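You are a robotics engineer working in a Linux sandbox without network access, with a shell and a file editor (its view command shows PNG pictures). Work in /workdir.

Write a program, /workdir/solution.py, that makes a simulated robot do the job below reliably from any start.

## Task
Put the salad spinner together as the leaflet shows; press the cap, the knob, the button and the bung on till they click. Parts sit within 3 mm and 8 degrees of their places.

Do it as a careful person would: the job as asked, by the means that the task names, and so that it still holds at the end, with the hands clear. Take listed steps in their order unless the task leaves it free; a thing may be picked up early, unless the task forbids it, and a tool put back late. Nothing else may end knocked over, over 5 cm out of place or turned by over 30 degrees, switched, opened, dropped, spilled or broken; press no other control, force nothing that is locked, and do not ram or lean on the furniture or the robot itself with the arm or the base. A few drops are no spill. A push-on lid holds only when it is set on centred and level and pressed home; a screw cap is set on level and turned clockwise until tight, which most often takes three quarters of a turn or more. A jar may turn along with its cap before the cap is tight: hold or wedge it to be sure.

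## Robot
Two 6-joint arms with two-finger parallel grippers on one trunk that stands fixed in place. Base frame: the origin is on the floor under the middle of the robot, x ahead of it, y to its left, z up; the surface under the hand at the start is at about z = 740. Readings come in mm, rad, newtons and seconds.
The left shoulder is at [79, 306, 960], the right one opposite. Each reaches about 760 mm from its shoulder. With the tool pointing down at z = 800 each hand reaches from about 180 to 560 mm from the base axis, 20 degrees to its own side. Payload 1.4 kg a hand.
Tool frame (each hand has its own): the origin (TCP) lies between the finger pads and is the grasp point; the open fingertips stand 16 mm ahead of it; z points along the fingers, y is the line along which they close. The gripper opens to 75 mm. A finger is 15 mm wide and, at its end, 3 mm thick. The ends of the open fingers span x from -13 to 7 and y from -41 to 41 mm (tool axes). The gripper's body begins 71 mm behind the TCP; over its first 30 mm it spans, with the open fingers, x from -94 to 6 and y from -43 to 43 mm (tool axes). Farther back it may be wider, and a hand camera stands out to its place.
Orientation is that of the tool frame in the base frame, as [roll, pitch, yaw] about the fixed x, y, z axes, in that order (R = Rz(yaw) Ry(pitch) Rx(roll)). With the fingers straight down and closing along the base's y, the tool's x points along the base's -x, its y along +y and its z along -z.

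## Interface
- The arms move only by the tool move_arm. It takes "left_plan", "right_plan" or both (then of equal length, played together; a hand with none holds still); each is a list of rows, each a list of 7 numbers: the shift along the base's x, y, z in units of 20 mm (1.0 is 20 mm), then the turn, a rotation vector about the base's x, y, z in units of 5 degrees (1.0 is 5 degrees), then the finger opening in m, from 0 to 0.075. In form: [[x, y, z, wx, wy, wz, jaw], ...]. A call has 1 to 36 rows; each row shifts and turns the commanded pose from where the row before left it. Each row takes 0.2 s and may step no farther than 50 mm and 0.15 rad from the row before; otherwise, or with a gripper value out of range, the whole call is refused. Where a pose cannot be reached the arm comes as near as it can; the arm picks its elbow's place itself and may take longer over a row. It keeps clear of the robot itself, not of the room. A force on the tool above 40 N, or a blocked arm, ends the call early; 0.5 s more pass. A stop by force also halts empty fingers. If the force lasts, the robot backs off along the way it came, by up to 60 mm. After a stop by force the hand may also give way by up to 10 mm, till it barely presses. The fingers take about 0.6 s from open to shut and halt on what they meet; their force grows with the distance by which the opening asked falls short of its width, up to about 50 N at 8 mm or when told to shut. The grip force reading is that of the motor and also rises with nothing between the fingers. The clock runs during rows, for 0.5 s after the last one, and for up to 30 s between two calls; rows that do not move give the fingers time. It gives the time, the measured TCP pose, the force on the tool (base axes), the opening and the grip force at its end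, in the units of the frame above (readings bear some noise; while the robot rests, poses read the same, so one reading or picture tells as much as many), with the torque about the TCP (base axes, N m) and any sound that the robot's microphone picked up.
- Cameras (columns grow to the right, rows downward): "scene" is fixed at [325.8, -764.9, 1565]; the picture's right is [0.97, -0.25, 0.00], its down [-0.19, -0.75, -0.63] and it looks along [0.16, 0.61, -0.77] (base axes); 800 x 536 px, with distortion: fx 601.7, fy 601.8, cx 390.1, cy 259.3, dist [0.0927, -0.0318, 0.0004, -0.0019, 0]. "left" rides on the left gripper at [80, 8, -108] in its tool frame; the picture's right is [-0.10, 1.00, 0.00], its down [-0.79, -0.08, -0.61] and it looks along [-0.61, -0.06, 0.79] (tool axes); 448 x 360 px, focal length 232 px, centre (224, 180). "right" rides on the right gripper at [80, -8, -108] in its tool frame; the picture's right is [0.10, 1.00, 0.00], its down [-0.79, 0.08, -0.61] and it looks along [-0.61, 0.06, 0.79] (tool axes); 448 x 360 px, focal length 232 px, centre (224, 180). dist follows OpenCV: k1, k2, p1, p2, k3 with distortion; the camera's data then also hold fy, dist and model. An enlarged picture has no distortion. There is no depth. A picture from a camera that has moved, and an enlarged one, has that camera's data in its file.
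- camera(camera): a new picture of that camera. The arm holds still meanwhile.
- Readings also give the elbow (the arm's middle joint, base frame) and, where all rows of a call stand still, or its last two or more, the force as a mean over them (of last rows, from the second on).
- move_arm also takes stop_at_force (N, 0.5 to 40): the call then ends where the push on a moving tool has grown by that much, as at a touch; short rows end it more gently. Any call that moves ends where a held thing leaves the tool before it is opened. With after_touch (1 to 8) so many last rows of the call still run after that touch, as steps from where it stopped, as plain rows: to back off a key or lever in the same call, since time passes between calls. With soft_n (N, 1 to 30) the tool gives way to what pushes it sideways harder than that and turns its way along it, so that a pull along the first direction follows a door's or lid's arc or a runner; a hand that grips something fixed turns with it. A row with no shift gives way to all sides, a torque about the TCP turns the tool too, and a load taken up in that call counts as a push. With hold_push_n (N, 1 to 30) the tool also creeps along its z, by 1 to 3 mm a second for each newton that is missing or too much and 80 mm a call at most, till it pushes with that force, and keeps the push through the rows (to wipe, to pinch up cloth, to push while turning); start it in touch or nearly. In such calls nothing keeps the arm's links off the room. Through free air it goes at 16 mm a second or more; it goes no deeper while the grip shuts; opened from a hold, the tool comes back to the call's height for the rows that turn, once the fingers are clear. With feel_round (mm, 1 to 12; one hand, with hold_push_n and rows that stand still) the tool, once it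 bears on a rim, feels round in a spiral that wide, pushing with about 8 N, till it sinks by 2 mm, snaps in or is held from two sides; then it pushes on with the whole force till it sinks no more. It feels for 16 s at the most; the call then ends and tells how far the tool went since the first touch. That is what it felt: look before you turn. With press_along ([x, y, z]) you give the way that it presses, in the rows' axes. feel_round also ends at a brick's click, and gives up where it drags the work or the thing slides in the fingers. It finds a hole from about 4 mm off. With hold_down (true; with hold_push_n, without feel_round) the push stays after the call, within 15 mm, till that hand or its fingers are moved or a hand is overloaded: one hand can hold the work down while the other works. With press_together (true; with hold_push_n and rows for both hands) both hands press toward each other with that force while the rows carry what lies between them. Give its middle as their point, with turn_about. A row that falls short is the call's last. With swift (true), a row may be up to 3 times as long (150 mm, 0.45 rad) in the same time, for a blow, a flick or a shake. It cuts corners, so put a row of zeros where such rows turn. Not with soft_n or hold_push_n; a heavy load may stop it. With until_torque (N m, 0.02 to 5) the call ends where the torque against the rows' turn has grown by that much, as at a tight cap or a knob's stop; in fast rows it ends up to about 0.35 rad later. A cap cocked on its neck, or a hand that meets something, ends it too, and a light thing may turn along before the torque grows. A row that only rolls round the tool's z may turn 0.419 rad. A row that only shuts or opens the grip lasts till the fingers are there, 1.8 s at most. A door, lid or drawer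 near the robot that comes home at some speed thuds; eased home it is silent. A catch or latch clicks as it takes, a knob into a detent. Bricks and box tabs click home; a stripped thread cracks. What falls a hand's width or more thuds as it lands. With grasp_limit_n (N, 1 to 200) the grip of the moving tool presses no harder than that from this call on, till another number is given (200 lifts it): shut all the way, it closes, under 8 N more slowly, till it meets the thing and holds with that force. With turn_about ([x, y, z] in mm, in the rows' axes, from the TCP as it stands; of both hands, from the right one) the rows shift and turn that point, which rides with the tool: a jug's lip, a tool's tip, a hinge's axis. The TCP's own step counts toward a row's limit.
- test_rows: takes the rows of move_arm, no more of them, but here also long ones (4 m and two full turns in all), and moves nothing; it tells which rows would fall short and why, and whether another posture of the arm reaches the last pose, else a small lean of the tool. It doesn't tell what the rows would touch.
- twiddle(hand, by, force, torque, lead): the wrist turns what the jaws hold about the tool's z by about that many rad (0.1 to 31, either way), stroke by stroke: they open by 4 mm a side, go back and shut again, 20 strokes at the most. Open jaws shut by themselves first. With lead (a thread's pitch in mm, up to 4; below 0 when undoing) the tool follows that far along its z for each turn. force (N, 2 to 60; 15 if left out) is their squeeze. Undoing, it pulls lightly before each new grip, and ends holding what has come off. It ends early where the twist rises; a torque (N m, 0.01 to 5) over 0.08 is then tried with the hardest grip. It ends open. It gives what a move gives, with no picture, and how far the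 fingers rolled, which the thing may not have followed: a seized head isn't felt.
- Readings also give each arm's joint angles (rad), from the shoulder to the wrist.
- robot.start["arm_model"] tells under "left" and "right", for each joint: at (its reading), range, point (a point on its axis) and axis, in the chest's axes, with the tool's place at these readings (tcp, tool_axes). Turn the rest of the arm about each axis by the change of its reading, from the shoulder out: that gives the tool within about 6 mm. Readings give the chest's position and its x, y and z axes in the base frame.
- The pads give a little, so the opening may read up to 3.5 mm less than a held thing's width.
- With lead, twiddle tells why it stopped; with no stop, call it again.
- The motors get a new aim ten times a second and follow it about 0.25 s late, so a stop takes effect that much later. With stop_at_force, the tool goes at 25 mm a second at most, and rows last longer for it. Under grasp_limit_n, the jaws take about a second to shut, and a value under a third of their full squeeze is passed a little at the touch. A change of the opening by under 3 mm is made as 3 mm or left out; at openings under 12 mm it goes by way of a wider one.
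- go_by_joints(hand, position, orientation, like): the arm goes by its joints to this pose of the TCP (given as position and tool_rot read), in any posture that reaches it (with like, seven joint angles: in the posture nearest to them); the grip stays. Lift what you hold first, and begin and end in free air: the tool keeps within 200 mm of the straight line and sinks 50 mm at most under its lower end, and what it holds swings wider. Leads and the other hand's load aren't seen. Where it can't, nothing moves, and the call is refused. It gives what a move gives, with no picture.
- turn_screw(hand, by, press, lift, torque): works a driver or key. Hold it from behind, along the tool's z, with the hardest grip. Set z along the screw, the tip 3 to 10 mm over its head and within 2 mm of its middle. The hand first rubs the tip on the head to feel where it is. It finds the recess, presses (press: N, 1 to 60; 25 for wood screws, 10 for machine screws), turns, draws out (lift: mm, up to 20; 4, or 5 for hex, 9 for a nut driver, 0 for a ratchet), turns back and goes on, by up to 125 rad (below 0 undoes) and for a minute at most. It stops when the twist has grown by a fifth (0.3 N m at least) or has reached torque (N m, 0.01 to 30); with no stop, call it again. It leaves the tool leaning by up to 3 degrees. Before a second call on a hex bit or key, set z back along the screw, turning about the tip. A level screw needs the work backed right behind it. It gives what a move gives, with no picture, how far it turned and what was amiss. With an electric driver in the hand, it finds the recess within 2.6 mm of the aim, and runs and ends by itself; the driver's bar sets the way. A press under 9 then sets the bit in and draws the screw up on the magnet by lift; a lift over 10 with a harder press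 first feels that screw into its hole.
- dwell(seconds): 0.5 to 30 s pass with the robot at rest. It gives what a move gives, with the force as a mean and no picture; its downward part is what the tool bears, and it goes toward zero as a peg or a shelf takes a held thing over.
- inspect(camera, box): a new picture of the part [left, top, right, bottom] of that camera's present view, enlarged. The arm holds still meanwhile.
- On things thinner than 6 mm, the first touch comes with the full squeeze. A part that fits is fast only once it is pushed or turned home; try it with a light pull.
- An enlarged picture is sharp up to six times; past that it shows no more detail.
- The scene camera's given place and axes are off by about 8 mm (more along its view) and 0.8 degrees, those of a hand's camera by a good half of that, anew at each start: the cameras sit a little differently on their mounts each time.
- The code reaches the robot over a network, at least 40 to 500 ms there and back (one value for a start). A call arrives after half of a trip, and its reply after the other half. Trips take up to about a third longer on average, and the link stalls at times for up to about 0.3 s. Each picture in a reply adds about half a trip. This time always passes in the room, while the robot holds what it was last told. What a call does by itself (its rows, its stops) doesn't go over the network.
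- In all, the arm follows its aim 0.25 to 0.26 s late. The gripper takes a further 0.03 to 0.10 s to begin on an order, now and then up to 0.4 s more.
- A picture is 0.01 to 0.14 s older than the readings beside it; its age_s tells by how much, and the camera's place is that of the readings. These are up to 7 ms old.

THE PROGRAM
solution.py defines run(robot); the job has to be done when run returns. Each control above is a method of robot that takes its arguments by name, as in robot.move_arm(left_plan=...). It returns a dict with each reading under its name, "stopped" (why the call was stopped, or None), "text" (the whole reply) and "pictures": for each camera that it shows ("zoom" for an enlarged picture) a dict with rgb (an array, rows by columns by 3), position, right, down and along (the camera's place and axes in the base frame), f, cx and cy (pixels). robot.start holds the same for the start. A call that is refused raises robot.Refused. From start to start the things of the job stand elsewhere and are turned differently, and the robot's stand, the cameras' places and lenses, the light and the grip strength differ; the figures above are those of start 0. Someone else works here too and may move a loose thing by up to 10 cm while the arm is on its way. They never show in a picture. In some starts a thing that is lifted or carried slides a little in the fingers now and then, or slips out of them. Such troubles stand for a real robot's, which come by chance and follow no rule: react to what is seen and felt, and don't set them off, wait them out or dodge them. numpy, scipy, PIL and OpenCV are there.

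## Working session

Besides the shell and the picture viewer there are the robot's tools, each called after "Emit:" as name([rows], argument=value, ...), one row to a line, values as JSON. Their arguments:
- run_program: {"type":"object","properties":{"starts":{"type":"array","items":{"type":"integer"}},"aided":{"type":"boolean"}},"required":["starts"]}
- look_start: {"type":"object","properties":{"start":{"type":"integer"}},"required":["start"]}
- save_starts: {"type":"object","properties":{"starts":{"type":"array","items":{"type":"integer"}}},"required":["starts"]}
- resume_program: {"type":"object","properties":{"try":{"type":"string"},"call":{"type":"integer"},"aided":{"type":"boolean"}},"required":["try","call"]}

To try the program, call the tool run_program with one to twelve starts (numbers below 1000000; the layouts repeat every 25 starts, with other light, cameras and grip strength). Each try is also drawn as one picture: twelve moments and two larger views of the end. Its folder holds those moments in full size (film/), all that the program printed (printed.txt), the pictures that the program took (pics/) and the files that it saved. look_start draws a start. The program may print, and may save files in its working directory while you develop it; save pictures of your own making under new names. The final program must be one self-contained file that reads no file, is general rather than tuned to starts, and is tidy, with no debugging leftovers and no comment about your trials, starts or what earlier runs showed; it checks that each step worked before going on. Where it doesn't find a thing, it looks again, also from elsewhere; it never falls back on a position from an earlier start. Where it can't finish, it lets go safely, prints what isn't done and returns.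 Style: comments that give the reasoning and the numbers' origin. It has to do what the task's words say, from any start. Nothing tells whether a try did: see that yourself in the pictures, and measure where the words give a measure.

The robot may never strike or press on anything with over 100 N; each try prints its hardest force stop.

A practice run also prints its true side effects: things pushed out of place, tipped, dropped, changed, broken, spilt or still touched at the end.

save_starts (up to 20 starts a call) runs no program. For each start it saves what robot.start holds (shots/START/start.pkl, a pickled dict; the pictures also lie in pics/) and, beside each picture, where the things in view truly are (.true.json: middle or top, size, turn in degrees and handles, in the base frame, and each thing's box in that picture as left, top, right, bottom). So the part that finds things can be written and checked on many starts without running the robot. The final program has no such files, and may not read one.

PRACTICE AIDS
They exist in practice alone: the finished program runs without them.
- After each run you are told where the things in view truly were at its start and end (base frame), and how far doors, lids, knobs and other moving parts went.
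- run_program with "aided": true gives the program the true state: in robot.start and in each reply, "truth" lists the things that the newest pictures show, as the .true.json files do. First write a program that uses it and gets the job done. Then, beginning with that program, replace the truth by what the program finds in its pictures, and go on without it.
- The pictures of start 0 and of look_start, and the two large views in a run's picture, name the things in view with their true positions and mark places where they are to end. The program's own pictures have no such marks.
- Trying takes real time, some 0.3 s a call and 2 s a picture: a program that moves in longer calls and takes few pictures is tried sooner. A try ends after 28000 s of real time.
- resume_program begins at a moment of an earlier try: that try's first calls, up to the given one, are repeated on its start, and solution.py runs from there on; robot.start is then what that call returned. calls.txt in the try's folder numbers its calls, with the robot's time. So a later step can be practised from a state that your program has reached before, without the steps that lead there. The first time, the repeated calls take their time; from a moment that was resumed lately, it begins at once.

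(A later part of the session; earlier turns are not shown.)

View /workdir/tmp/lay0.png

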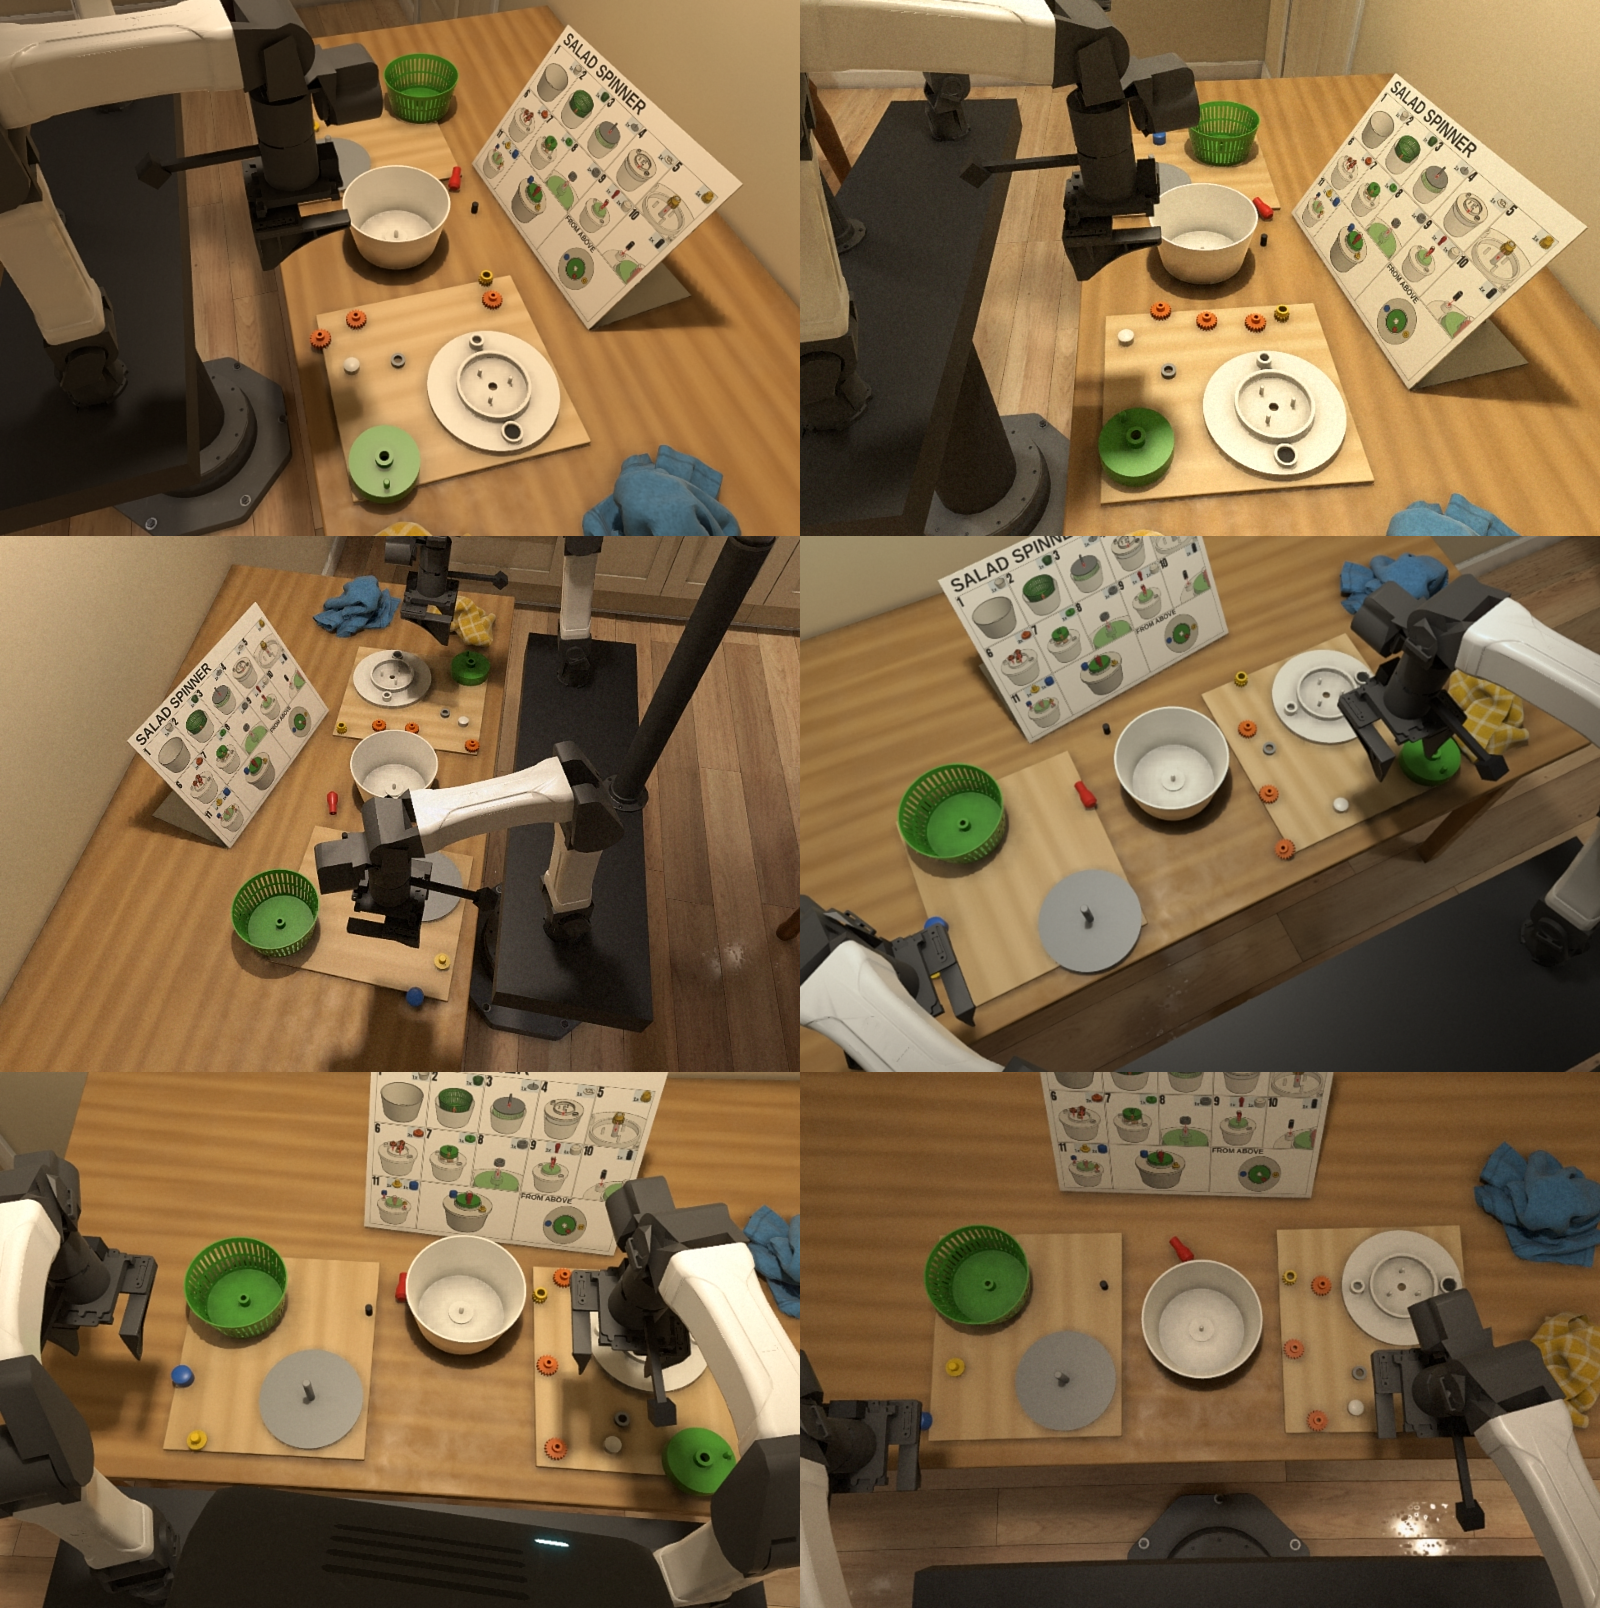

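View /workdir/tmp/lay12.png

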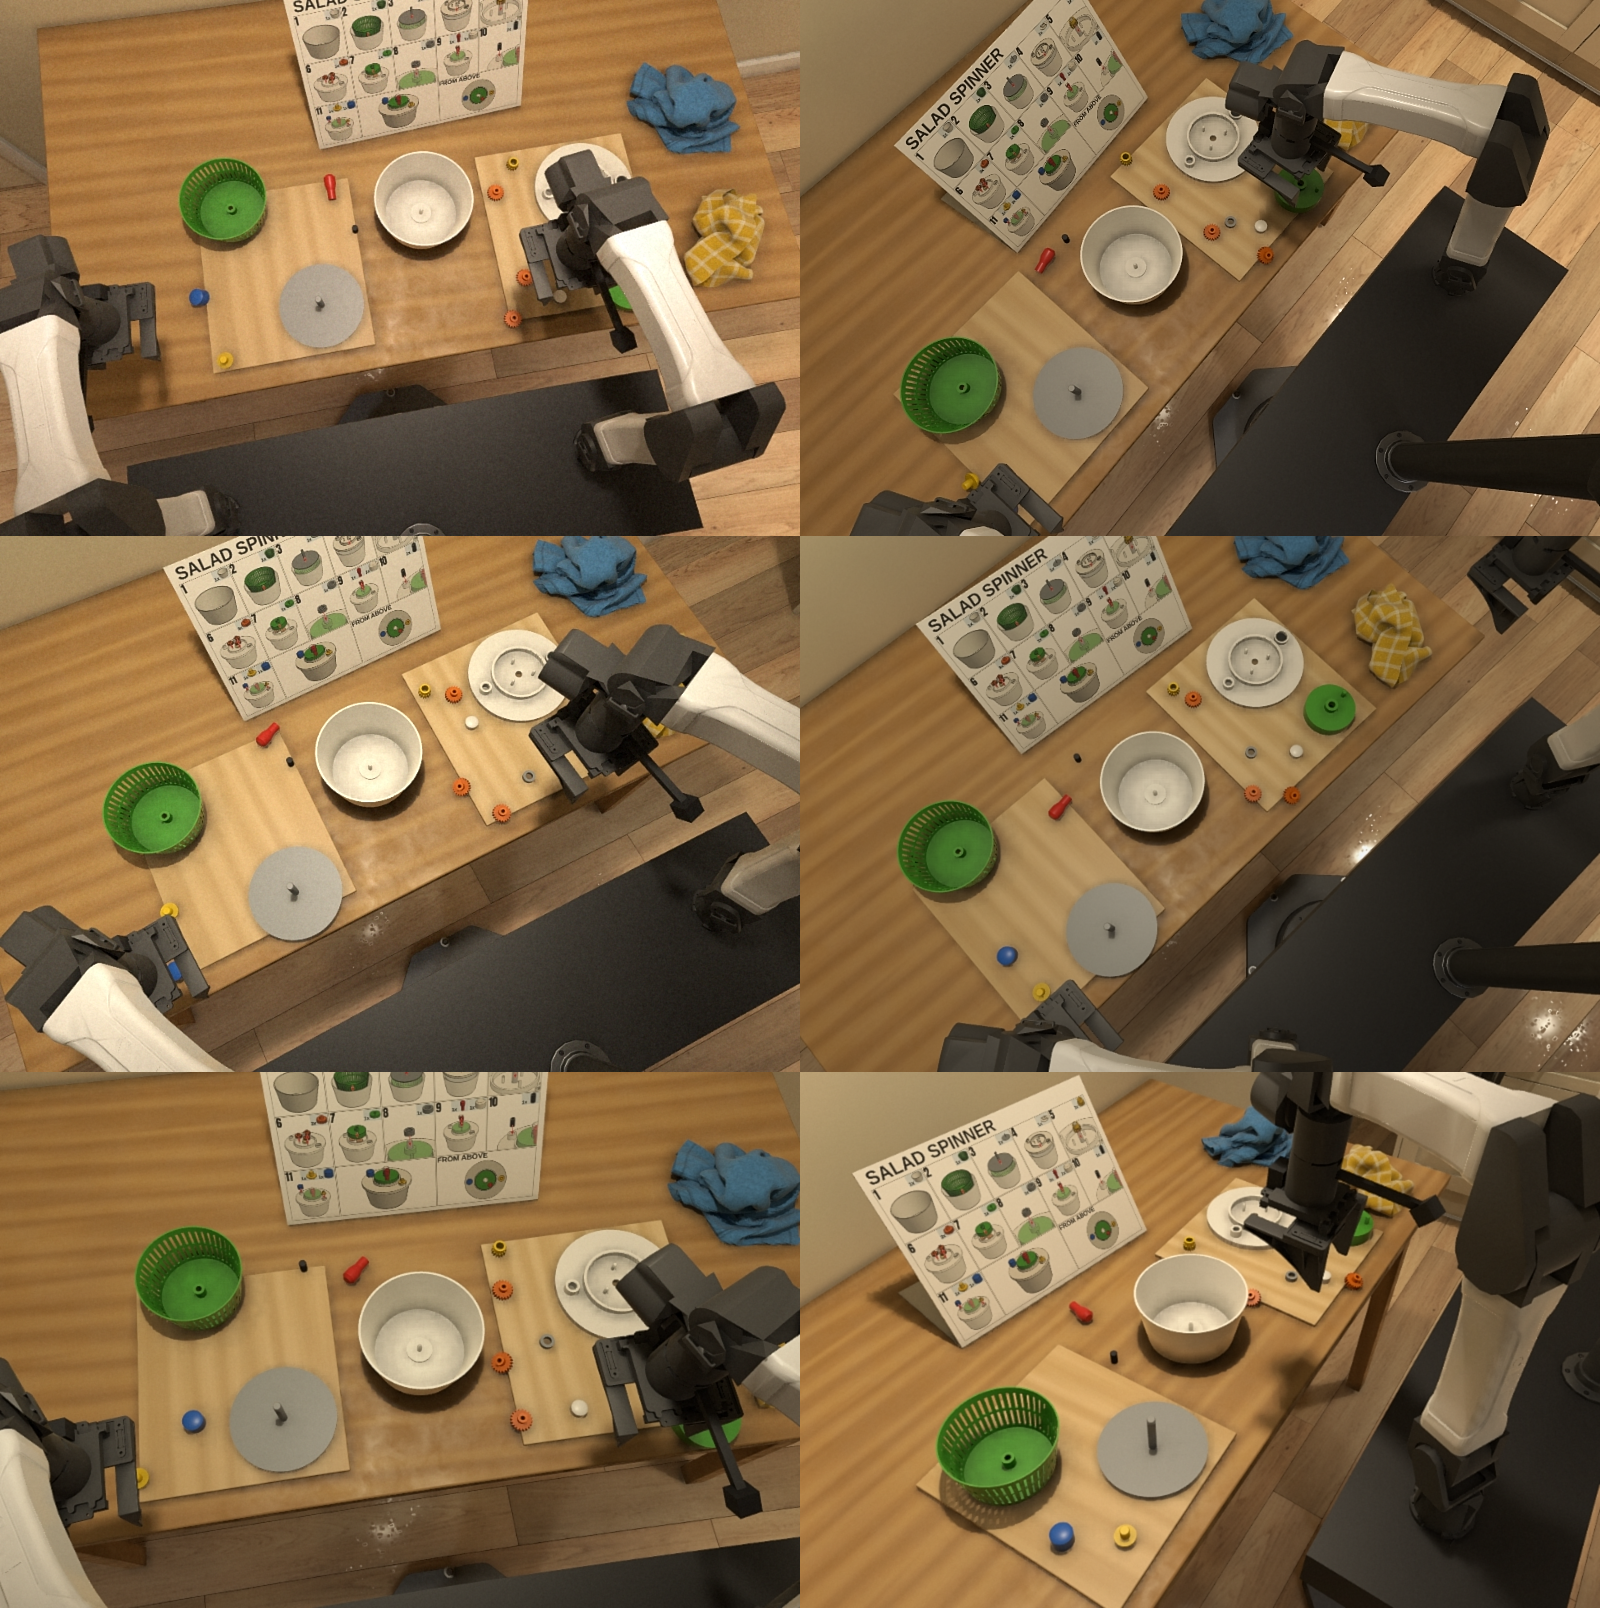

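View /workdir/tmp/lay18.png

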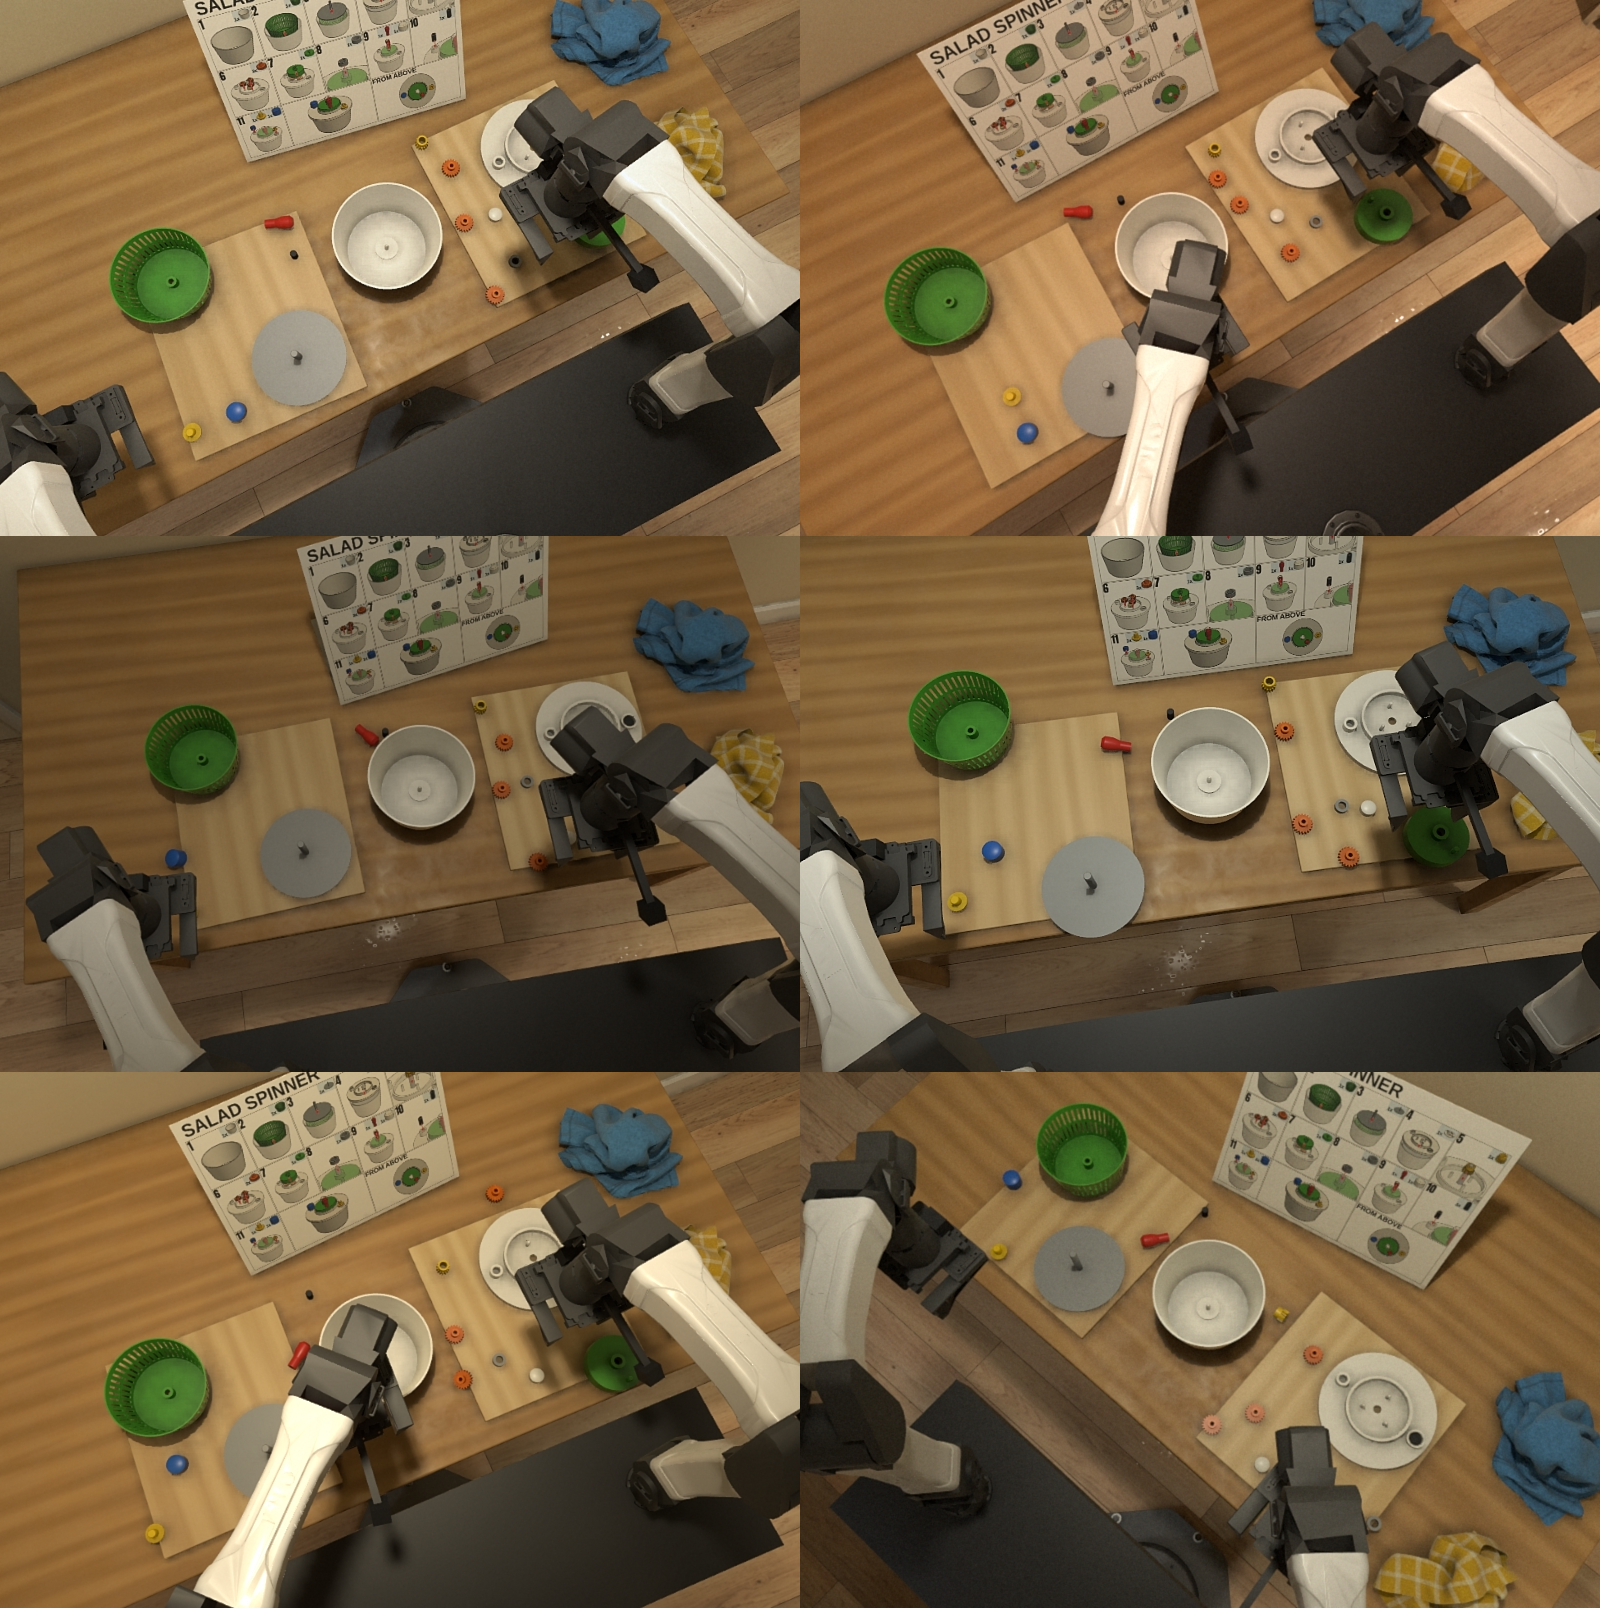

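```bash
cd /workdir && cat > solution.py <<'EOF'
import numpy as np, time, os, sys
from scipy.spatial.transform import Rotation as Rot
def run(robot):
    print(os.getcwd(), sys.version, os.cpu_count(), os.path.exists('/workdir/tmp'))
    def mv(rows,**k):
        t=time.time()
        r=robot.move_arm(left_plan=rows,**k)
        print('%.1fs'%(time.time()-t), r['time'], r['left_position'], r['left_tool_rot'], r['left_contact_force'], r['left_joint angles'], r['stopped'], list(r['pictures']))
        return r
    Z=[0,0,0,0,0,0,0.075]
    r=mv([Z]); print(r['text']); print(list(r))
    r=mv([Z]*3)
    r=mv([[2,0,0,0,0,0,0.075]]*2)
    r=mv([Z])
    r=mv([Z])
    for i in range(6): r=mv([[0.05,0,0,0,0,0,0.075]])
    for i in range(6): r=mv([[-0.05,0,0,0,0,0,0.075]])
    for i in range(6): r=mv([[0,0.05,0,0,0,0,0.075]])
    for i in range(6): r=mv([[0,-0.05,0,0,0,0,0.075]])
    for i in range(6): r=mv([[0,0,-0.05,0,0,0,0.075]])
    for i in range(6): r=mv([[0,0,0.05,0,0,0,0.075]])
    r=mv([[0.3,0,-0.3,0,-1,0,0.075]]*6)
    t=time.time(); r=robot.dwell(seconds=2); print(time.time()-t, r['text'])
    t=time.time(); r=robot.test_rows(left_plan=[[20,0,0,0,0,0,0.075]]); print(time.time()-t, r)
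    t=time.time(); r=robot.camera(camera='left'); print(time.time()-t, r['text'], list(r))
    t=time.time(); r=robot.inspect(camera='left',box=[150,100,300,220]); print(time.time()-t, r['text'], r['pictures']['zoom']['rgb'].shape)
    t=time.time(); r=robot.inspect(camera='left',box=[0,0,448,360]); print(time.time()-t, r['text'], r['pictures']['zoom']['rgb'].shape)
    t=time.time(); r=robot.inspect(camera='left',box=[200,150,230,170]); print(time.time()-t, r['text'], r['pictures']['zoom']['rgb'].shape)
    t=time.time(); r=robot.go_by_joints(hand='left',position=[450,300,900],orientation=[3.14,0.5,3.14]); print(time.time()-t, r['text'])
EOF
```

```text
(no output)
```

Emit:
run_program(starts=[0])

```text
start 0: the program ran to its end; ended at 40 s after 49 calls; force stops 0; side effects: none; picture: runs/004_start0/film.png
truly, at the start (base frame, mm): spinner bowl middle [508.0, -60.0, 790.0], turned -90.0 degrees; spinner basket middle [654.0, 301.0, 787.0], turned -57.0 degrees; drive plate middle [430.0, 156.0, 785.0], turned -90.0 degrees; spinner lid middle [570.0, -383.0, 761.0], turned -90.0 degrees; small gear middle [629.0, -192.0, 757.0], turned -168.0 degrees; planet gear middle [625.0, -234.0, 757.0], turned 8.0 degrees; planet gear middle [341.0, -239.0, 757.0], turned 1.0 degrees; planet gear middle [402.0, -217.0, 757.0], turned 171.0 degrees; crank wheel middle [391.0, -454.0, 768.0], turned -98.0 degrees; spacer collar middle [448.0, -305.0, 752.0], turned 109.0 degrees; brake plunger middle [667.0, -26.0, 751.0], turned -83.0 degrees; centre cap middle [378.0, -298.0, 755.0], turned -90.0 degrees; crank knob middle [656.0, 55.0, 754.0], turned -27.0 degrees; brake button middle [370.0, 343.0, 759.0], turned -66.0 degrees; bung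 middle [414.0, 280.0, 759.0], turned -179.0 degrees; basket board middle [508.0, 218.0, 744.0], turned -90.0 degrees
truly, at the end (base frame, mm): spinner bowl middle [508.0, -60.0, 790.0], turned -90.0 degrees; spinner basket middle [654.0, 301.0, 787.0], turned -57.0 degrees; drive plate middle [430.0, 156.0, 785.0], turned -90.0 degrees; spinner lid middle [570.0, -383.0, 761.0], turned -90.0 degrees; small gear middle [629.0, -192.0, 757.0], turned -168.0 degrees; planet gear middle [625.0, -234.0, 757.0], turned 8.0 degrees; planet gear middle [341.0, -239.0, 757.0], turned 1.0 degrees; planet gear middle [402.0, -217.0, 757.0], turned 171.0 degrees; crank wheel middle [391.0, -454.0, 768.0], turned -98.0 degrees; spacer collar middle [448.0, -305.0, 752.0], turned 109.0 degrees; brake plunger middle [667.0, -26.0, 751.0], turned -83.0 degrees; centre cap middle [378.0, -298.0, 755.0], turned -90.0 degrees; crank knob middle [656.0, 55.0, 754.0], turned -27.0 degrees; bung middle [414.0, 280.0, 759.0], turned -179.0 degrees; basket board middle [508.0, 218.0, 744.0], turned -90.0 degrees; gear board middle [508.0, -338.0, 744.0], turned -90.0 degrees
None []
0.4s 33.8 [380.6, 391.9, 981.8] [3.136, -0.009, -3.137] [-0.1, -0.5, -1.6] [-0.244, 0.414, 0.0, 1.318, 1.417, 1.578, -0.241] None []
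1.2s 35.6 [408.1, 390.9, 944.5] [3.138, 0.473, -3.133] [2.8, -0.1, -0.3] [-0.281, 0.087, 0.0, 1.899, 0.696, 1.452, -0.243] None []
1.0067737102508545 time: 38.1
left_position: [413.5, 392.0, 945.6]
left_tool_rot: [3.135, 0.499, -3.135]
left_contact_force: [2.7, 0.3, 0.2]
left_mean force: [2.52, 0.53, 0.64]
left_ft_torque: [0.03, 0.03, 0.07]
left_width: 75.0
left_finger_force: 0.1
left_joint angles: [-0.281, 0.087, 0.0, 1.902, 0.667, 1.447, -0.243]
left_elbow: [100.9, 312.1, 1223.1]
right_position: [295.0, -263.0, 1034.0]
right_tool_rot: [3.135, 0.007, -3.133]
right_contact_force: [-1.1, 0.8, 0.0]
right_mean force: [0.03, 0.05, 0.06]
right_ft_torque: [-0.03, -0.02, 0.0]
right_width: 75.0
right_finger_force: 0.1
right_joint angles: [0.129, 0.049, 0.0, 1.559, 1.527, 1.566, 0.122]
right_elbow: [91.9, -296.2, 1224.1]
chest position: [0.0, -0.1, 960.0]
chest axes: [[1.0, 0.0, 0.0], [0.0, 1.0, 0.0], [0.0, 0.0, 1.0]]
0.1371617317199707 {'stopped': None, 'text': "left hand would fall short: row 1 (row 1: the arm can't take that pose from this posture; short by 196.0 mm and 0.0 rad; no clear posture reaches the last pose from here)", 'left hand would fall short': "row 1 (row 1: the arm can't take that pose from this posture; short by 196.0 mm and 0.0 rad; no clear posture reaches the last pose from here)", 'pictures': {}}
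0.4101574420928955 taken ['stopped', 'text', 'taken', 'pictures']
0.3600332736968994 2.99 times; it has an f, cx and cy of its own (360, 448, 3)
0.3217306137084961 1.00 times; it has an f, cx and cy of its own (360, 448, 3)
0.31728148460388184 14.93 times; it has an f, cx and cy of its own (360, 448, 3)
0.5392003059387207 time: 39.8
left_position: [445.1, 298.1, 900.6]
left_tool_rot: [-3.131, 0.48, 3.116]
left_contact_force: [0.4, -0.4, 1.6]
left_ft_torque: [0.01, 0.03, -0.02]
left_width: 75.0
left_finger_force: 0.1
left_joint angles: [-0.002, 0.213, 0.0, 1.939, 0.51, 1.548, -0.024]
left_elbow: [135.9, 299.8, 1218.0]
right_position: [295.0, -263.1, 1034.0]
right_tool_rot: [3.135, 0.007, -3.135]
right_contact_force: [-0.3, 0.3, 0.4]
right_ft_torque: [-0.03, -0.03, 0.02]
right_width: 75.0
right_finger_force: 0.0
right_joint angles: [0.129, 0.047, 0.0, 1.559, 1.527, 1.566, 0.122]
right_elbow: [91.9, -296.2, 1224.1]
chest position: [0.0, -0.1, 960.0]
chest axes: [[1.0, 0.0, 0.0], [0.0, 1.0, 0.0], [0.0, 0.0, 1.0]]
```

```bash
cd /workdir; cat runs/002_start0/printed.txt; ls runs/002_start0/pics | wc -l
```

```text
0cat: runs/002_start0/printed.txt: No such file or directory
ls: cannot access 'runs/002_start0/pics': No such file or directory
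```

```bash
cd /workdir && head -75 runs/004_start0/printed.txt | cut -c1-260; ls runs/004_start0/pics | wc -l
```

```text
/workdir/runs/004_start0 3.13.15 (main, Aug  5 2026, 12:25:43) [GCC 15.3.0] 2 True
0.4s 0.8 [300.0, 391.2, 983.3] [3.136, -0.01, -3.131] [0.0, 0.5, -0.9] [-0.307, 0.105, 0.0, 1.703, 1.34, 1.58, -0.297] None []
time: 0.8
left_position: [300.0, 391.2, 983.3]
left_tool_rot: [3.136, -0.01, -3.131]
left_contact_force: [0.0, 0.5, -0.9]
left_mean force: [0.32, 0.21, 0.08]
left_ft_torque: [-0.02, 0.03, -0.02]
left_width: 75.0
left_finger_force: 0.0
left_joint angles: [-0.307, 0.105, 0.0, 1.703, 1.34, 1.58, -0.297]
left_elbow: [106.0, 314.0, 1223.2]
right_position: [295.0, -263.0, 1034.0]
right_tool_rot: [3.135, 0.007, -3.133]
right_contact_force: [-0.1, -0.6, 0.0]
right_mean force: [0.42, 0.07, -0.36]
right_ft_torque: [-0.03, -0.02, -0.02]
right_width: 75.0
right_finger_force: 0.1
right_joint angles: [0.129, 0.049, 0.0, 1.559, 1.527, 1.566, 0.122]
right_elbow: [91.9, -296.2, 1224.1]
left joints allow a turn about the tool's z of: [1.745, -2.443]
chest position: [0.0, -0.1, 960.0]
chest axes: [[1.0, 0.0, 0.0], [0.0, 1.0, 0.0], [0.0, 0.0, 1.0]]
['stopped', 'text', 'time', 'left_position', 'left_tool_rot', 'left_contact_force', 'left_mean force', 'left_ft_torque', 'left_width', 'left_finger_force', 'left_joint angles', 'left_elbow', 'right_position', 'right_tool_rot', 'right_contact_force', 'right_mea
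0.6s 2.0 [300.0, 391.2, 983.3] [3.136, -0.01, -3.131] [0.5, -0.4, -0.1] [-0.307, 0.105, 0.0, 1.703, 1.34, 1.58, -0.297] None []
0.6s 3.1 [382.1, 393.0, 983.0] [3.131, 0.012, 3.138] [-1.2, -0.1, -1.6] [-0.244, 0.401, 0.0, 1.328, 1.4, 1.578, -0.248] None []
0.4s 3.9 [378.9, 391.7, 983.8] [3.135, -0.005, -3.14] [-2.8, -0.4, -2.3] [-0.244, 0.403, 0.0, 1.323, 1.417, 1.578, -0.244] None []
0.4s 4.7 [378.9, 391.7, 983.9] [3.135, -0.005, -3.14] [-3.5, -0.4, -1.5] [-0.244, 0.405, 0.0, 1.323, 1.417, 1.578, -0.244] None []
0.4s 5.5 [380.4, 392.2, 984.1] [3.135, -0.003, -3.14] [-3.2, -1.0, -2.1] [-0.244, 0.41, 0.0, 1.314, 1.421, 1.578, -0.244] None []
0.8s 6.3 [381.8, 392.7, 984.6] [3.135, -0.003, -3.14] [-2.6, -1.3, -2.0] [-0.244, 0.415, 0.0, 1.304, 1.424, 1.578, -0.244] None []
0.4s 7.1 [381.7, 392.4, 984.5] [3.135, -0.003, -3.14] [-3.2, -0.6, -2.3] [-0.244, 0.415, 0.0, 1.304, 1.424, 1.578, -0.243] None []
0.4s 7.9 [383.3, 392.6, 984.0] [3.135, -0.005, -3.14] [-3.7, -0.9, -1.3] [-0.244, 0.422, 0.0, 1.297, 1.426, 1.578, -0.243] None []
0.4s 8.7 [384.6, 392.8, 983.3] [3.135, -0.005, -3.14] [-4.1, -0.5, -1.4] [-0.244, 0.428, 0.0, 1.29, 1.426, 1.578, -0.243] None []
0.4s 9.5 [386.3, 392.9, 983.2] [3.135, -0.003, -3.14] [-2.6, -1.4, -0.9] [-0.243, 0.436, 0.0, 1.279, 1.428, 1.578, -0.241] None []
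0.4s 10.3 [386.2, 392.9, 983.4] [3.135, -0.003, -3.14] [-1.2, -0.4, 0.1] [-0.243, 0.435, 0.0, 1.279, 1.429, 1.578, -0.241] None []
0.4s 11.1 [385.3, 392.2, 982.7] [3.137, -0.009, -3.14] [3.1, 1.0, -0.1] [-0.243, 0.435, 0.0, 1.286, 1.428, 1.578, -0.241] None []
0.7s 11.9 [383.0, 392.1, 981.3] [3.138, -0.015, -3.14] [2.6, 0.9, 0.1] [-0.243, 0.429, 0.0, 1.297, 1.428, 1.578, -0.241] None []
0.4s 12.7 [381.0, 391.7, 981.3] [3.138, -0.017, -3.14] [3.1, 1.2, 1.1] [-0.243, 0.424, 0.0, 1.306, 1.428, 1.578, -0.241] None []
0.4s 13.5 [379.9, 390.9, 981.7] [3.138, -0.017, -3.14] [3.9, 0.8, 0.2] [-0.243, 0.421, 0.0, 1.311, 1.426, 1.578, -0.241] None []
0.4s 14.3 [379.4, 391.2, 981.8] [3.138, -0.017, -3.14] [3.9, 1.0, 0.5] [-0.243, 0.417, 0.0, 1.314, 1.426, 1.578, -0.241] None []
0.5s 15.1 [378.8, 392.1, 981.9] [3.138, -0.018, -3.136] [4.0, 0.7, 1.9] [-0.246, 0.417, 0.0, 1.314, 1.426, 1.578, -0.241] None []
0.4s 15.9 [378.8, 392.4, 981.9] [3.138, -0.018, -3.136] [-0.2, 0.3, -0.5] [-0.246, 0.417, 0.0, 1.314, 1.426, 1.578, -0.241] None []
0.5s 16.7 [379.1, 393.5, 982.1] [3.138, -0.016, -3.133] [-1.7, -0.1, -2.0] [-0.25, 0.417, 0.0, 1.312, 1.426, 1.578, -0.241] None []
0.9s 17.7 [380.1, 394.7, 983.0] [3.137, -0.011, -3.131] [-2.0, -1.0, -1.2] [-0.251, 0.417, 0.0, 1.307, 1.426, 1.578, -0.241] None []
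0.4s 18.5 [380.0, 395.2, 983.1] [3.137, -0.011, -3.13] [-1.4, -1.4, -1.7] [-0.253, 0.417, 0.0, 1.307, 1.426, 1.578, -0.241] None []
0.4s 19.3 [379.9, 395.8, 983.3] [3.136, -0.011, -3.128] [-1.2, -0.7, -0.4] [-0.257, 0.417, 0.0, 1.307, 1.426, 1.58, -0.243] None []
0.4s 20.1 [379.8, 396.1, 983.3] [3.136, -0.011, -3.128] [-1.5, -0.4, -0.3] [-0.257, 0.417, 0.0, 1.307, 1.426, 1.58, -0.243] None []
0.4s 20.9 [380.2, 395.6, 983.4] [3.136, -0.011, -3.128] [-2.0, -0.3, -1.0] [-0.255, 0.419, 0.0, 1.306, 1.426, 1.578, -0.241] None []
0.4s 21.7 [380.5, 394.5, 983.3] [3.136, -0.01, -3.131] [-0.4, 0.4, 0.6] [-0.251, 0.419, 0.0, 1.306, 1.426, 1.578, -0.241] None []
0.4s 22.5 [380.1, 393.8, 983.0] [3.136, -0.012, -3.133] [0.3, 0.7, 0.3] [-0.25, 0.417, 0.0, 1.307, 1.426, 1.578, -0.241] None []
0.7s 23.3 [379.6, 393.3, 982.7] [3.136, -0.012, -3.135] [2.6, 1.9, 1.1] [-0.248, 0.417, 0.0, 1.311, 1.426, 1.578, -0.241] None []
0.5s 24.1 [380.1, 392.0, 982.8] [3.136, -0.014, -3.138] [2.0, 0.9, 1.5] [-0.244, 0.417, 0.0, 1.311, 1.426, 1.578, -0.241] None []
0.4s 24.9 [379.2, 391.3, 982.0] [3.138, -0.017, -3.138] [3.5, 1.2, 1.8] [-0.243, 0.417, 0.0, 1.316, 1.426, 1.578, -0.241] None []
0.4s 25.7 [378.8, 391.3, 980.8] [3.138, -0.017, -3.138] [3.4, 1.4, 1.1] [-0.243, 0.415, 0.0, 1.321, 1.421, 1.578, -0.241] None []
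0.4s 26.5 [378.9, 391.2, 979.4] [3.138, -0.019, -3.138] [3.1, 1.8, 0.3] [-0.243, 0.415, 0.0, 1.326, 1.417, 1.578, -0.241] None []
0.4s 27.3 [378.9, 391.3, 978.3] [3.138, -0.019, -3.138] [3.1, 1.6, 1.0] [-0.243, 0.415, 0.0, 1.332, 1.412, 1.578, -0.241] None []
0.4s 28.1 [379.3, 392.1, 978.0] [3.138, -0.016, -3.136] [3.1, 0.6, 0.5] [-0.244, 0.415, 0.0, 1.332, 1.408, 1.578, -0.241] None []
0.7s 28.9 [378.4, 392.0, 976.2] [3.138, -0.019, -3.137] [2.7, 0.2, 1.4] [-0.246, 0.414, 0.0, 1.34, 1.403, 1.578, -0.241] None []
0.5s 29.8 [378.7, 391.6, 976.4] [3.138, -0.017, -3.138] [-0.1, 0.5, -0.8] [-0.244, 0.414, 0.0, 1.34, 1.403, 1.578, -0.241] None []
0.4s 30.6 [379.8, 391.6, 977.6] [3.136, -0.014, -3.138] [0.0, 0.2, -1.3] [-0.244, 0.414, 0.0, 1.335, 1.405, 1.578, -0.241] None []
0.5s 31.4 [379.8, 391.6, 977.7] [3.136, -0.014, -3.138] [0.7, 0.3, -1.0] [-0.244, 0.414, 0.0, 1.335, 1.405, 1.578, -0.241] None []
0.4s 32.2 [380.1, 392.1, 978.6] [3.136, -0.011, -3.138] [-0.3, -0.5, -0.6] [-0.244, 0.414, 0.0, 1.33, 1.407, 1.578, -0.241] None []
0.4s 33.0 [379.7, 391.7, 979.3] [3.136, -0.012, -3.138] [0.7, 0.4, -2.2] [-0.244, 0.414, 0.0, 1.328, 1.41, 1.578, -0.241] None []
0.4s 33.8 [380.6, 391.9, 981.8] [3.136, -0.009, -3.137] [-0.1, -0.5, -1.6] [-0.244, 0.414, 0.0, 1.318, 1.417, 1.578, -0.241] None []
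1.2s 35.6 [408.1, 390.9, 944.5] [3.138, 0.473, -3.133] [2.8, -0.1, -0.3] [-0.281, 0.087, 0.0, 1.899, 0.696, 1.452, -0.243] None []
1.0067737102508545 time: 38.1
left_position: [413.5, 392.0, 945.6]
left_tool_rot: [3.135, 0.499, -3.135]
left_contact_force: [2.7, 0.3, 0.2]
left_mean force: [2.52, 0.53, 0.64]
left_ft_torque: [0.03, 0.03, 0.07]
left_width: 75.0
left_finger_force: 0.1
left_joint angles: [-0.281, 0.087, 0.0, 1.902, 0.667, 1.447, -0.243]
14
```

```bash
mkdir -p /workdir/dev && cd /workdir && cat > dev/base.py <<'EOF'
import numpy as np, time, pickle, json
from scipy.spatial.transform import Rotation as Rot
from PIL import Image
def rotv(v): return Rot.from_rotvec(np.asarray(v,float)).as_matrix()
def logr(R): return Rot.from_matrix(R).as_rotvec()
def rpy(a): return Rot.from_euler('xyz',a).as_matrix()
def unit(v): v=np.asarray(v,float); return v/np.linalg.norm(v)
DOWN=np.diag([-1.,1,-1])
def tool(head,tilt,roll=0):
    """heading (deg, about z), tilt outward (deg), roll about tool z"""
    return rotv([0,0,np.radians(head)])@rotv([0,-np.radians(tilt),0])@DOWN@rotv([0,0,np.radians(roll)])
class Arm:
    def __init__(s,robot,side,start=None):
        s.r=robot; s.side=side; st=start or robot.start
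        s.read(st); s.cp=s.p.copy(); s.cR=s.R.copy(); s.jaw=s.width/1000
        if 'arm_model' in st:
            m=st['arm_model'][side]; k=[0,1,3,4,5,6]
            s.at=np.array(m['at'])[k]; s.rng=np.array(m['range'])[k]
            s.pt=np.array(m['point'])[k]+[0,0,960]; s.ax=np.array([unit(a) for a in np.array(m['axis'])[k]])
            s.tcp=np.array(m['tcp'])+[0,0,960]; s.tR=Rot.from_matrix(np.array(m['tool_axes']).T).as_matrix()
    def read(s,r):
        h=s.side; s.last=r
        s.p=np.array(r[h+'_position']); s.R=rpy(r[h+'_tool_rot']); s.F=np.array(r[h+'_contact_force'])
        s.width=r[h+'_width']; s.q=np.array(r[h+'_joint angles'])[[0,1,3,4,5,6]]
    def fk(s,q):
        R=np.eye(3); t=np.zeros(3); A=[];P=[]
        for i in range(6):
            A.append(R@s.ax[i]); P.append(R@s.pt[i]+t)
            Ri=rotv(s.ax[i]*(q[i]-s.at[i])); t=t+R@(s.pt[i]-Ri@s.pt[i]); R=R@Ri
        p=R@s.tcp+t; A=np.array(A);P=np.array(P)
        return p,R@s.tR,np.vstack([np.cross(A,p-P).T,A.T])
    def go(s,p=None,R=None,jaw=None,step=30,astep=0.12,hold=0,**k):
        p=s.cp if p is None else np.asarray(p,float); R=s.cR if R is None else R
        if jaw is not None: s.jaw=jaw/1000
        d=p-s.cp; w=logr(R@s.cR.T)
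        n=int(max(1,np.ceil(np.linalg.norm(d)/step),np.ceil(np.linalg.norm(w)/astep)))
        rows=[list(d/n/20)+list(np.degrees(w)/n/5)+[s.jaw]]*n+[[0]*6+[s.jaw]]*hold
        while rows:
            r=s.r.move_arm(**{s.side+'_plan':rows[:36]},**k); rows=rows[36:]; s.read(r)
            if r['stopped']:
                print('STOP',r['stopped']); s.cp=s.p.copy(); s.cR=s.R.copy(); return r
        s.cp=p.copy(); s.cR=R.copy(); return r
    def say(s,tag=''):
        print(tag,s.side,'p',s.p,'dp',np.round(s.p-s.cp,1),'dR',np.round(np.degrees(logr(s.R@s.cR.T)),2),'F',s.F,'w',s.width,'q',s.q)
def proj(pic,P):
    d=np.asarray(P,float)-pic['position']; z=d@pic['along']
    return np.stack([pic['cx']+pic['f']*(d@pic['right'])/z,pic['cy']+pic['f']*(d@pic['down'])/z],-1)
def save(name,pic,**extra):
    Image.fromarray(pic['rgb']).save(name+'.png'); pickle.dump(dict(pic,**extra),open(name+'.pkl','wb'))
EOF
cat > solution.py <<'EOF'
import sys; sys.path.insert(0,'/workdir/dev')
from base import *
def run(robot):
    L=Arm(robot,'left'); R=Arm(robot,'right')
    def snap(a,name,box=None):
        r=robot.camera(camera=a.side) if box is None else robot.inspect(camera=a.side,box=box)
        p=list(r['pictures'].values())[0]; save(name,p,p=a.p,R=a.R,q=a.q,width=a.width); return p
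    # finger views from own camera at several openings
    for w in (75,30,0):
        L.go(jaw=w,hold=3); L.say('w')
        snap(L,f'own{w}')
    snap(L,'own0z',[150,90,300,210])
    # side view of the right gripper through the left camera
    R.go([430,-60,950],tool(0,0),jaw=75,hold=3); R.say()
    L.go([400,130,960],tool(-90,30),jaw=75,hold=3); L.say()
    p=snap(L,'side')
    u=proj(p,R.p+[20,0,30]); print(u)
    snap(L,'sidez',[int(u[0]-75),int(max(0,u[1]-60)),int(u[0]+75),int(max(0,u[1]-60)+120)])
    L.go([380,330,1000],tool(0,0),hold=0)
    for k,(h,t) in enumerate([(20,0),(105,0),(20,45)]):
        R.go([430,-330,930],tool(h-20+0*k-14,t),jaw=30,hold=3); R.say()
        s=robot.camera(camera='scene')['pictures']['scene']
        u=proj(s,R.p+[0,0,40]); print(u)
        save(f'sc{k}',robot.inspect(camera='scene',box=[int(u[0]-100),int(u[1]-67),int(u[0]+100),int(u[1]+67)])['pictures']['zoom'],p=R.p,R=R.R)
EOF
```

```text
(no output)
```

Emit:
run_program(starts=[1])

```text
start 1: the program ran to its end; ended at 33 s after 21 calls; force stops 0; side effects: none; picture: runs/005_start1/film.png
truly, at the start (base frame, mm): spinner bowl middle [508.0, 40.0, 790.0], turned -90.0 degrees; spinner basket middle [586.0, 380.0, 787.0], turned -90.0 degrees; drive plate middle [430.0, 256.0, 785.0], turned -90.0 degrees; spinner lid middle [570.0, -283.0, 761.0], turned -90.0 degrees; small gear middle [617.0, -115.0, 757.0], turned 20.0 degrees; planet gear middle [573.0, -128.0, 757.0], turned -90.0 degrees; planet gear middle [498.0, -118.0, 757.0], turned -8.0 degrees; planet gear middle [428.0, -91.0, 757.0], turned 43.0 degrees; crank wheel middle [386.0, -325.0, 768.0], turned 119.0 degrees; spacer collar middle [433.0, -208.0, 752.0], turned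 -90.0 degrees; brake plunger middle [623.0, 69.0, 751.0], turned 112.0 degrees; centre cap middle [373.0, -142.0, 755.0], turned -52.0 degrees; crank knob middle [638.0, 160.0, 754.0], turned -140.0 degrees; brake button middle [453.0, 428.0, 759.0], turned -90.0 degrees; bung middle [367.0, 460.0, 759.0], turned -176.0 degrees; gear board middle [508.0, -238.0, 744.0], turned -90.0 degrees
truly, at the end (base frame, mm): spinner bowl middle [508.0, 40.0, 790.0], turned -90.0 degrees; spinner basket middle [586.0, 380.0, 787.0], turned -90.0 degrees; drive plate middle [430.0, 256.0, 785.0], turned -90.0 degrees; spinner lid middle [570.0, -283.0, 761.0], turned -90.0 degrees; small gear middle [617.0, -115.0, 757.0], turned 20.0 degrees; planet gear middle [573.0, -128.0, 757.0], turned -90.0 degrees; planet gear middle [498.0, -118.0, 757.0], turned -8.0 degrees; planet gear middle [428.0, -91.0, 757.0], turned 43.0 degrees; crank wheel middle [386.0, -325.0, 768.0], turned 119.0 degrees; spacer collar middle [433.0, -208.0, 752.0], turned -90.0 degrees; brake plunger middle [623.0, 69.0, 751.0], turned 112.0 degrees; centre cap middle [373.0, -142.0, 755.0], turned -52.0 degrees; crank knob middle [638.0, 160.0, 754.0], turned -140.0 degrees; brake button middle [453.0, 428.0, 759.0], turned -90.0 degrees; bung middle [367.0, 460.0, 759.0], turned -176.0 degrees; checked napkin middle [437.0, -521.0, 765.0], its own corners [[418.0, -581.0, 741.0], [520.0, -510.0, 742.0], [496.0, -581.0, 787.0], [344.0, -535.0, 741.0]], 17% lying open
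w left p [ 274.7  435.  1002.4] dp [-0.1  0.1  0. ] dR [ 0.11  0.   -0.  ] F [-0.9 -0.4 -0.2] w 75.0 q [-0.478  0.086  1.649  1.415  1.578 -0.469]
w left p [ 274.7  435.  1002.4] dp [-0.1  0.1  0. ] dR [ 0.11  0.12 -0.  ] F [ 0.5  0.2 -0.3] w 29.6 q [-0.478  0.086  1.649  1.415  1.578 -0.469]
w left p [ 274.7  435.  1002.4] dp [-0.1  0.1  0. ] dR [ 0.11  0.   -0.  ] F [-0.3  0.5 -0.1] w 0.0 q [-0.478  0.086  1.649  1.415  1.578 -0.469]
 right p [419.5 -81.2 955.9] dp [-10.5 -21.2   5.9] dR [ 0.9  -0.62  0.73] F [-4.9 -2.1 -1.4] w 75.0 q [0.496 0.792 0.812 1.52  1.562 0.482]
 left p [397.7 132.1 962.8] dp [-2.3  2.1  2.8] dR [0.43 0.33 0.68] F [-3.7  1.5 -0.4] w 74.7 q [ 0.351  0.284  1.574  1.089  1.089 -1.159]
[266.65545316 251.22956056]
 right p [ 415.9 -351.8  935.7] dp [-14.1 -21.8   5.7] dR [ 0.23  0.06 -0.42] F [ 1.9  0.1 -0.1] w 30.2 q [-0.157  0.524  1.339  1.281  1.567  0.094]
[365.90254659 347.72927289]
 right p [ 415.4 -350.7  933.4] dp [-14.6 -20.7   3.4] dR [ 0.2   0.57 -0.38] F [ 1.8 -0.3 -1.1] w 30.2 q [-0.026  0.396  1.532  1.222  1.567 -1.258]
[365.41917671 348.37295461]
 right p [ 415.  -350.3  933.5] dp [-15.  -20.3   3.5] dR [0.25 0.43 1.16] F [ 1.8 -0.7 -0.2] w 30.2 q [-0.117 -0.134  2.292  0.209  1.644  0.079]
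[365.00570235 348.03209526]
```

```bash
cd /workdir && cat > dev/mont.py <<'EOF'
import sys,cv2,numpy as np
# usage: mont.py out cols width files...
out,cols,w=sys.argv[1],int(sys.argv[2]),int(sys.argv[3])
ims=[]
for f in sys.argv[4:]:
    i=cv2.imread(f)
    if i is None: continue
    i=cv2.resize(i,(w,int(i.shape[0]*w/i.shape[1])),interpolation=cv2.INTER_AREA if w<i.shape[1] else cv2.INTER_CUBIC)
    cv2.putText(i,f.split('/')[-1][:-4],(3,14),0,0.5,(0,255,255),1,cv2.LINE_AA); ims.append(i)
h=max(i.shape[0] for i in ims)
ims=[np.pad(i,((0,h-i.shape[0]),(0,0),(0,0))) for i in ims]
while len(ims)%cols: ims.append(ims[0]*0)
cv2.imwrite(out,np.vstack([np.hstack(ims[k:k+cols]) for k in range(0,len(ims),cols)]))
EOF
cd runs/005_start1; python3 ../../dev/mont.py /workdir/tmp/m.png 3 560 own75.png own30.png own0.png own0z.png side.png sidez.png sc0.png sc1.png sc2.png
```

```text
(no output)
```

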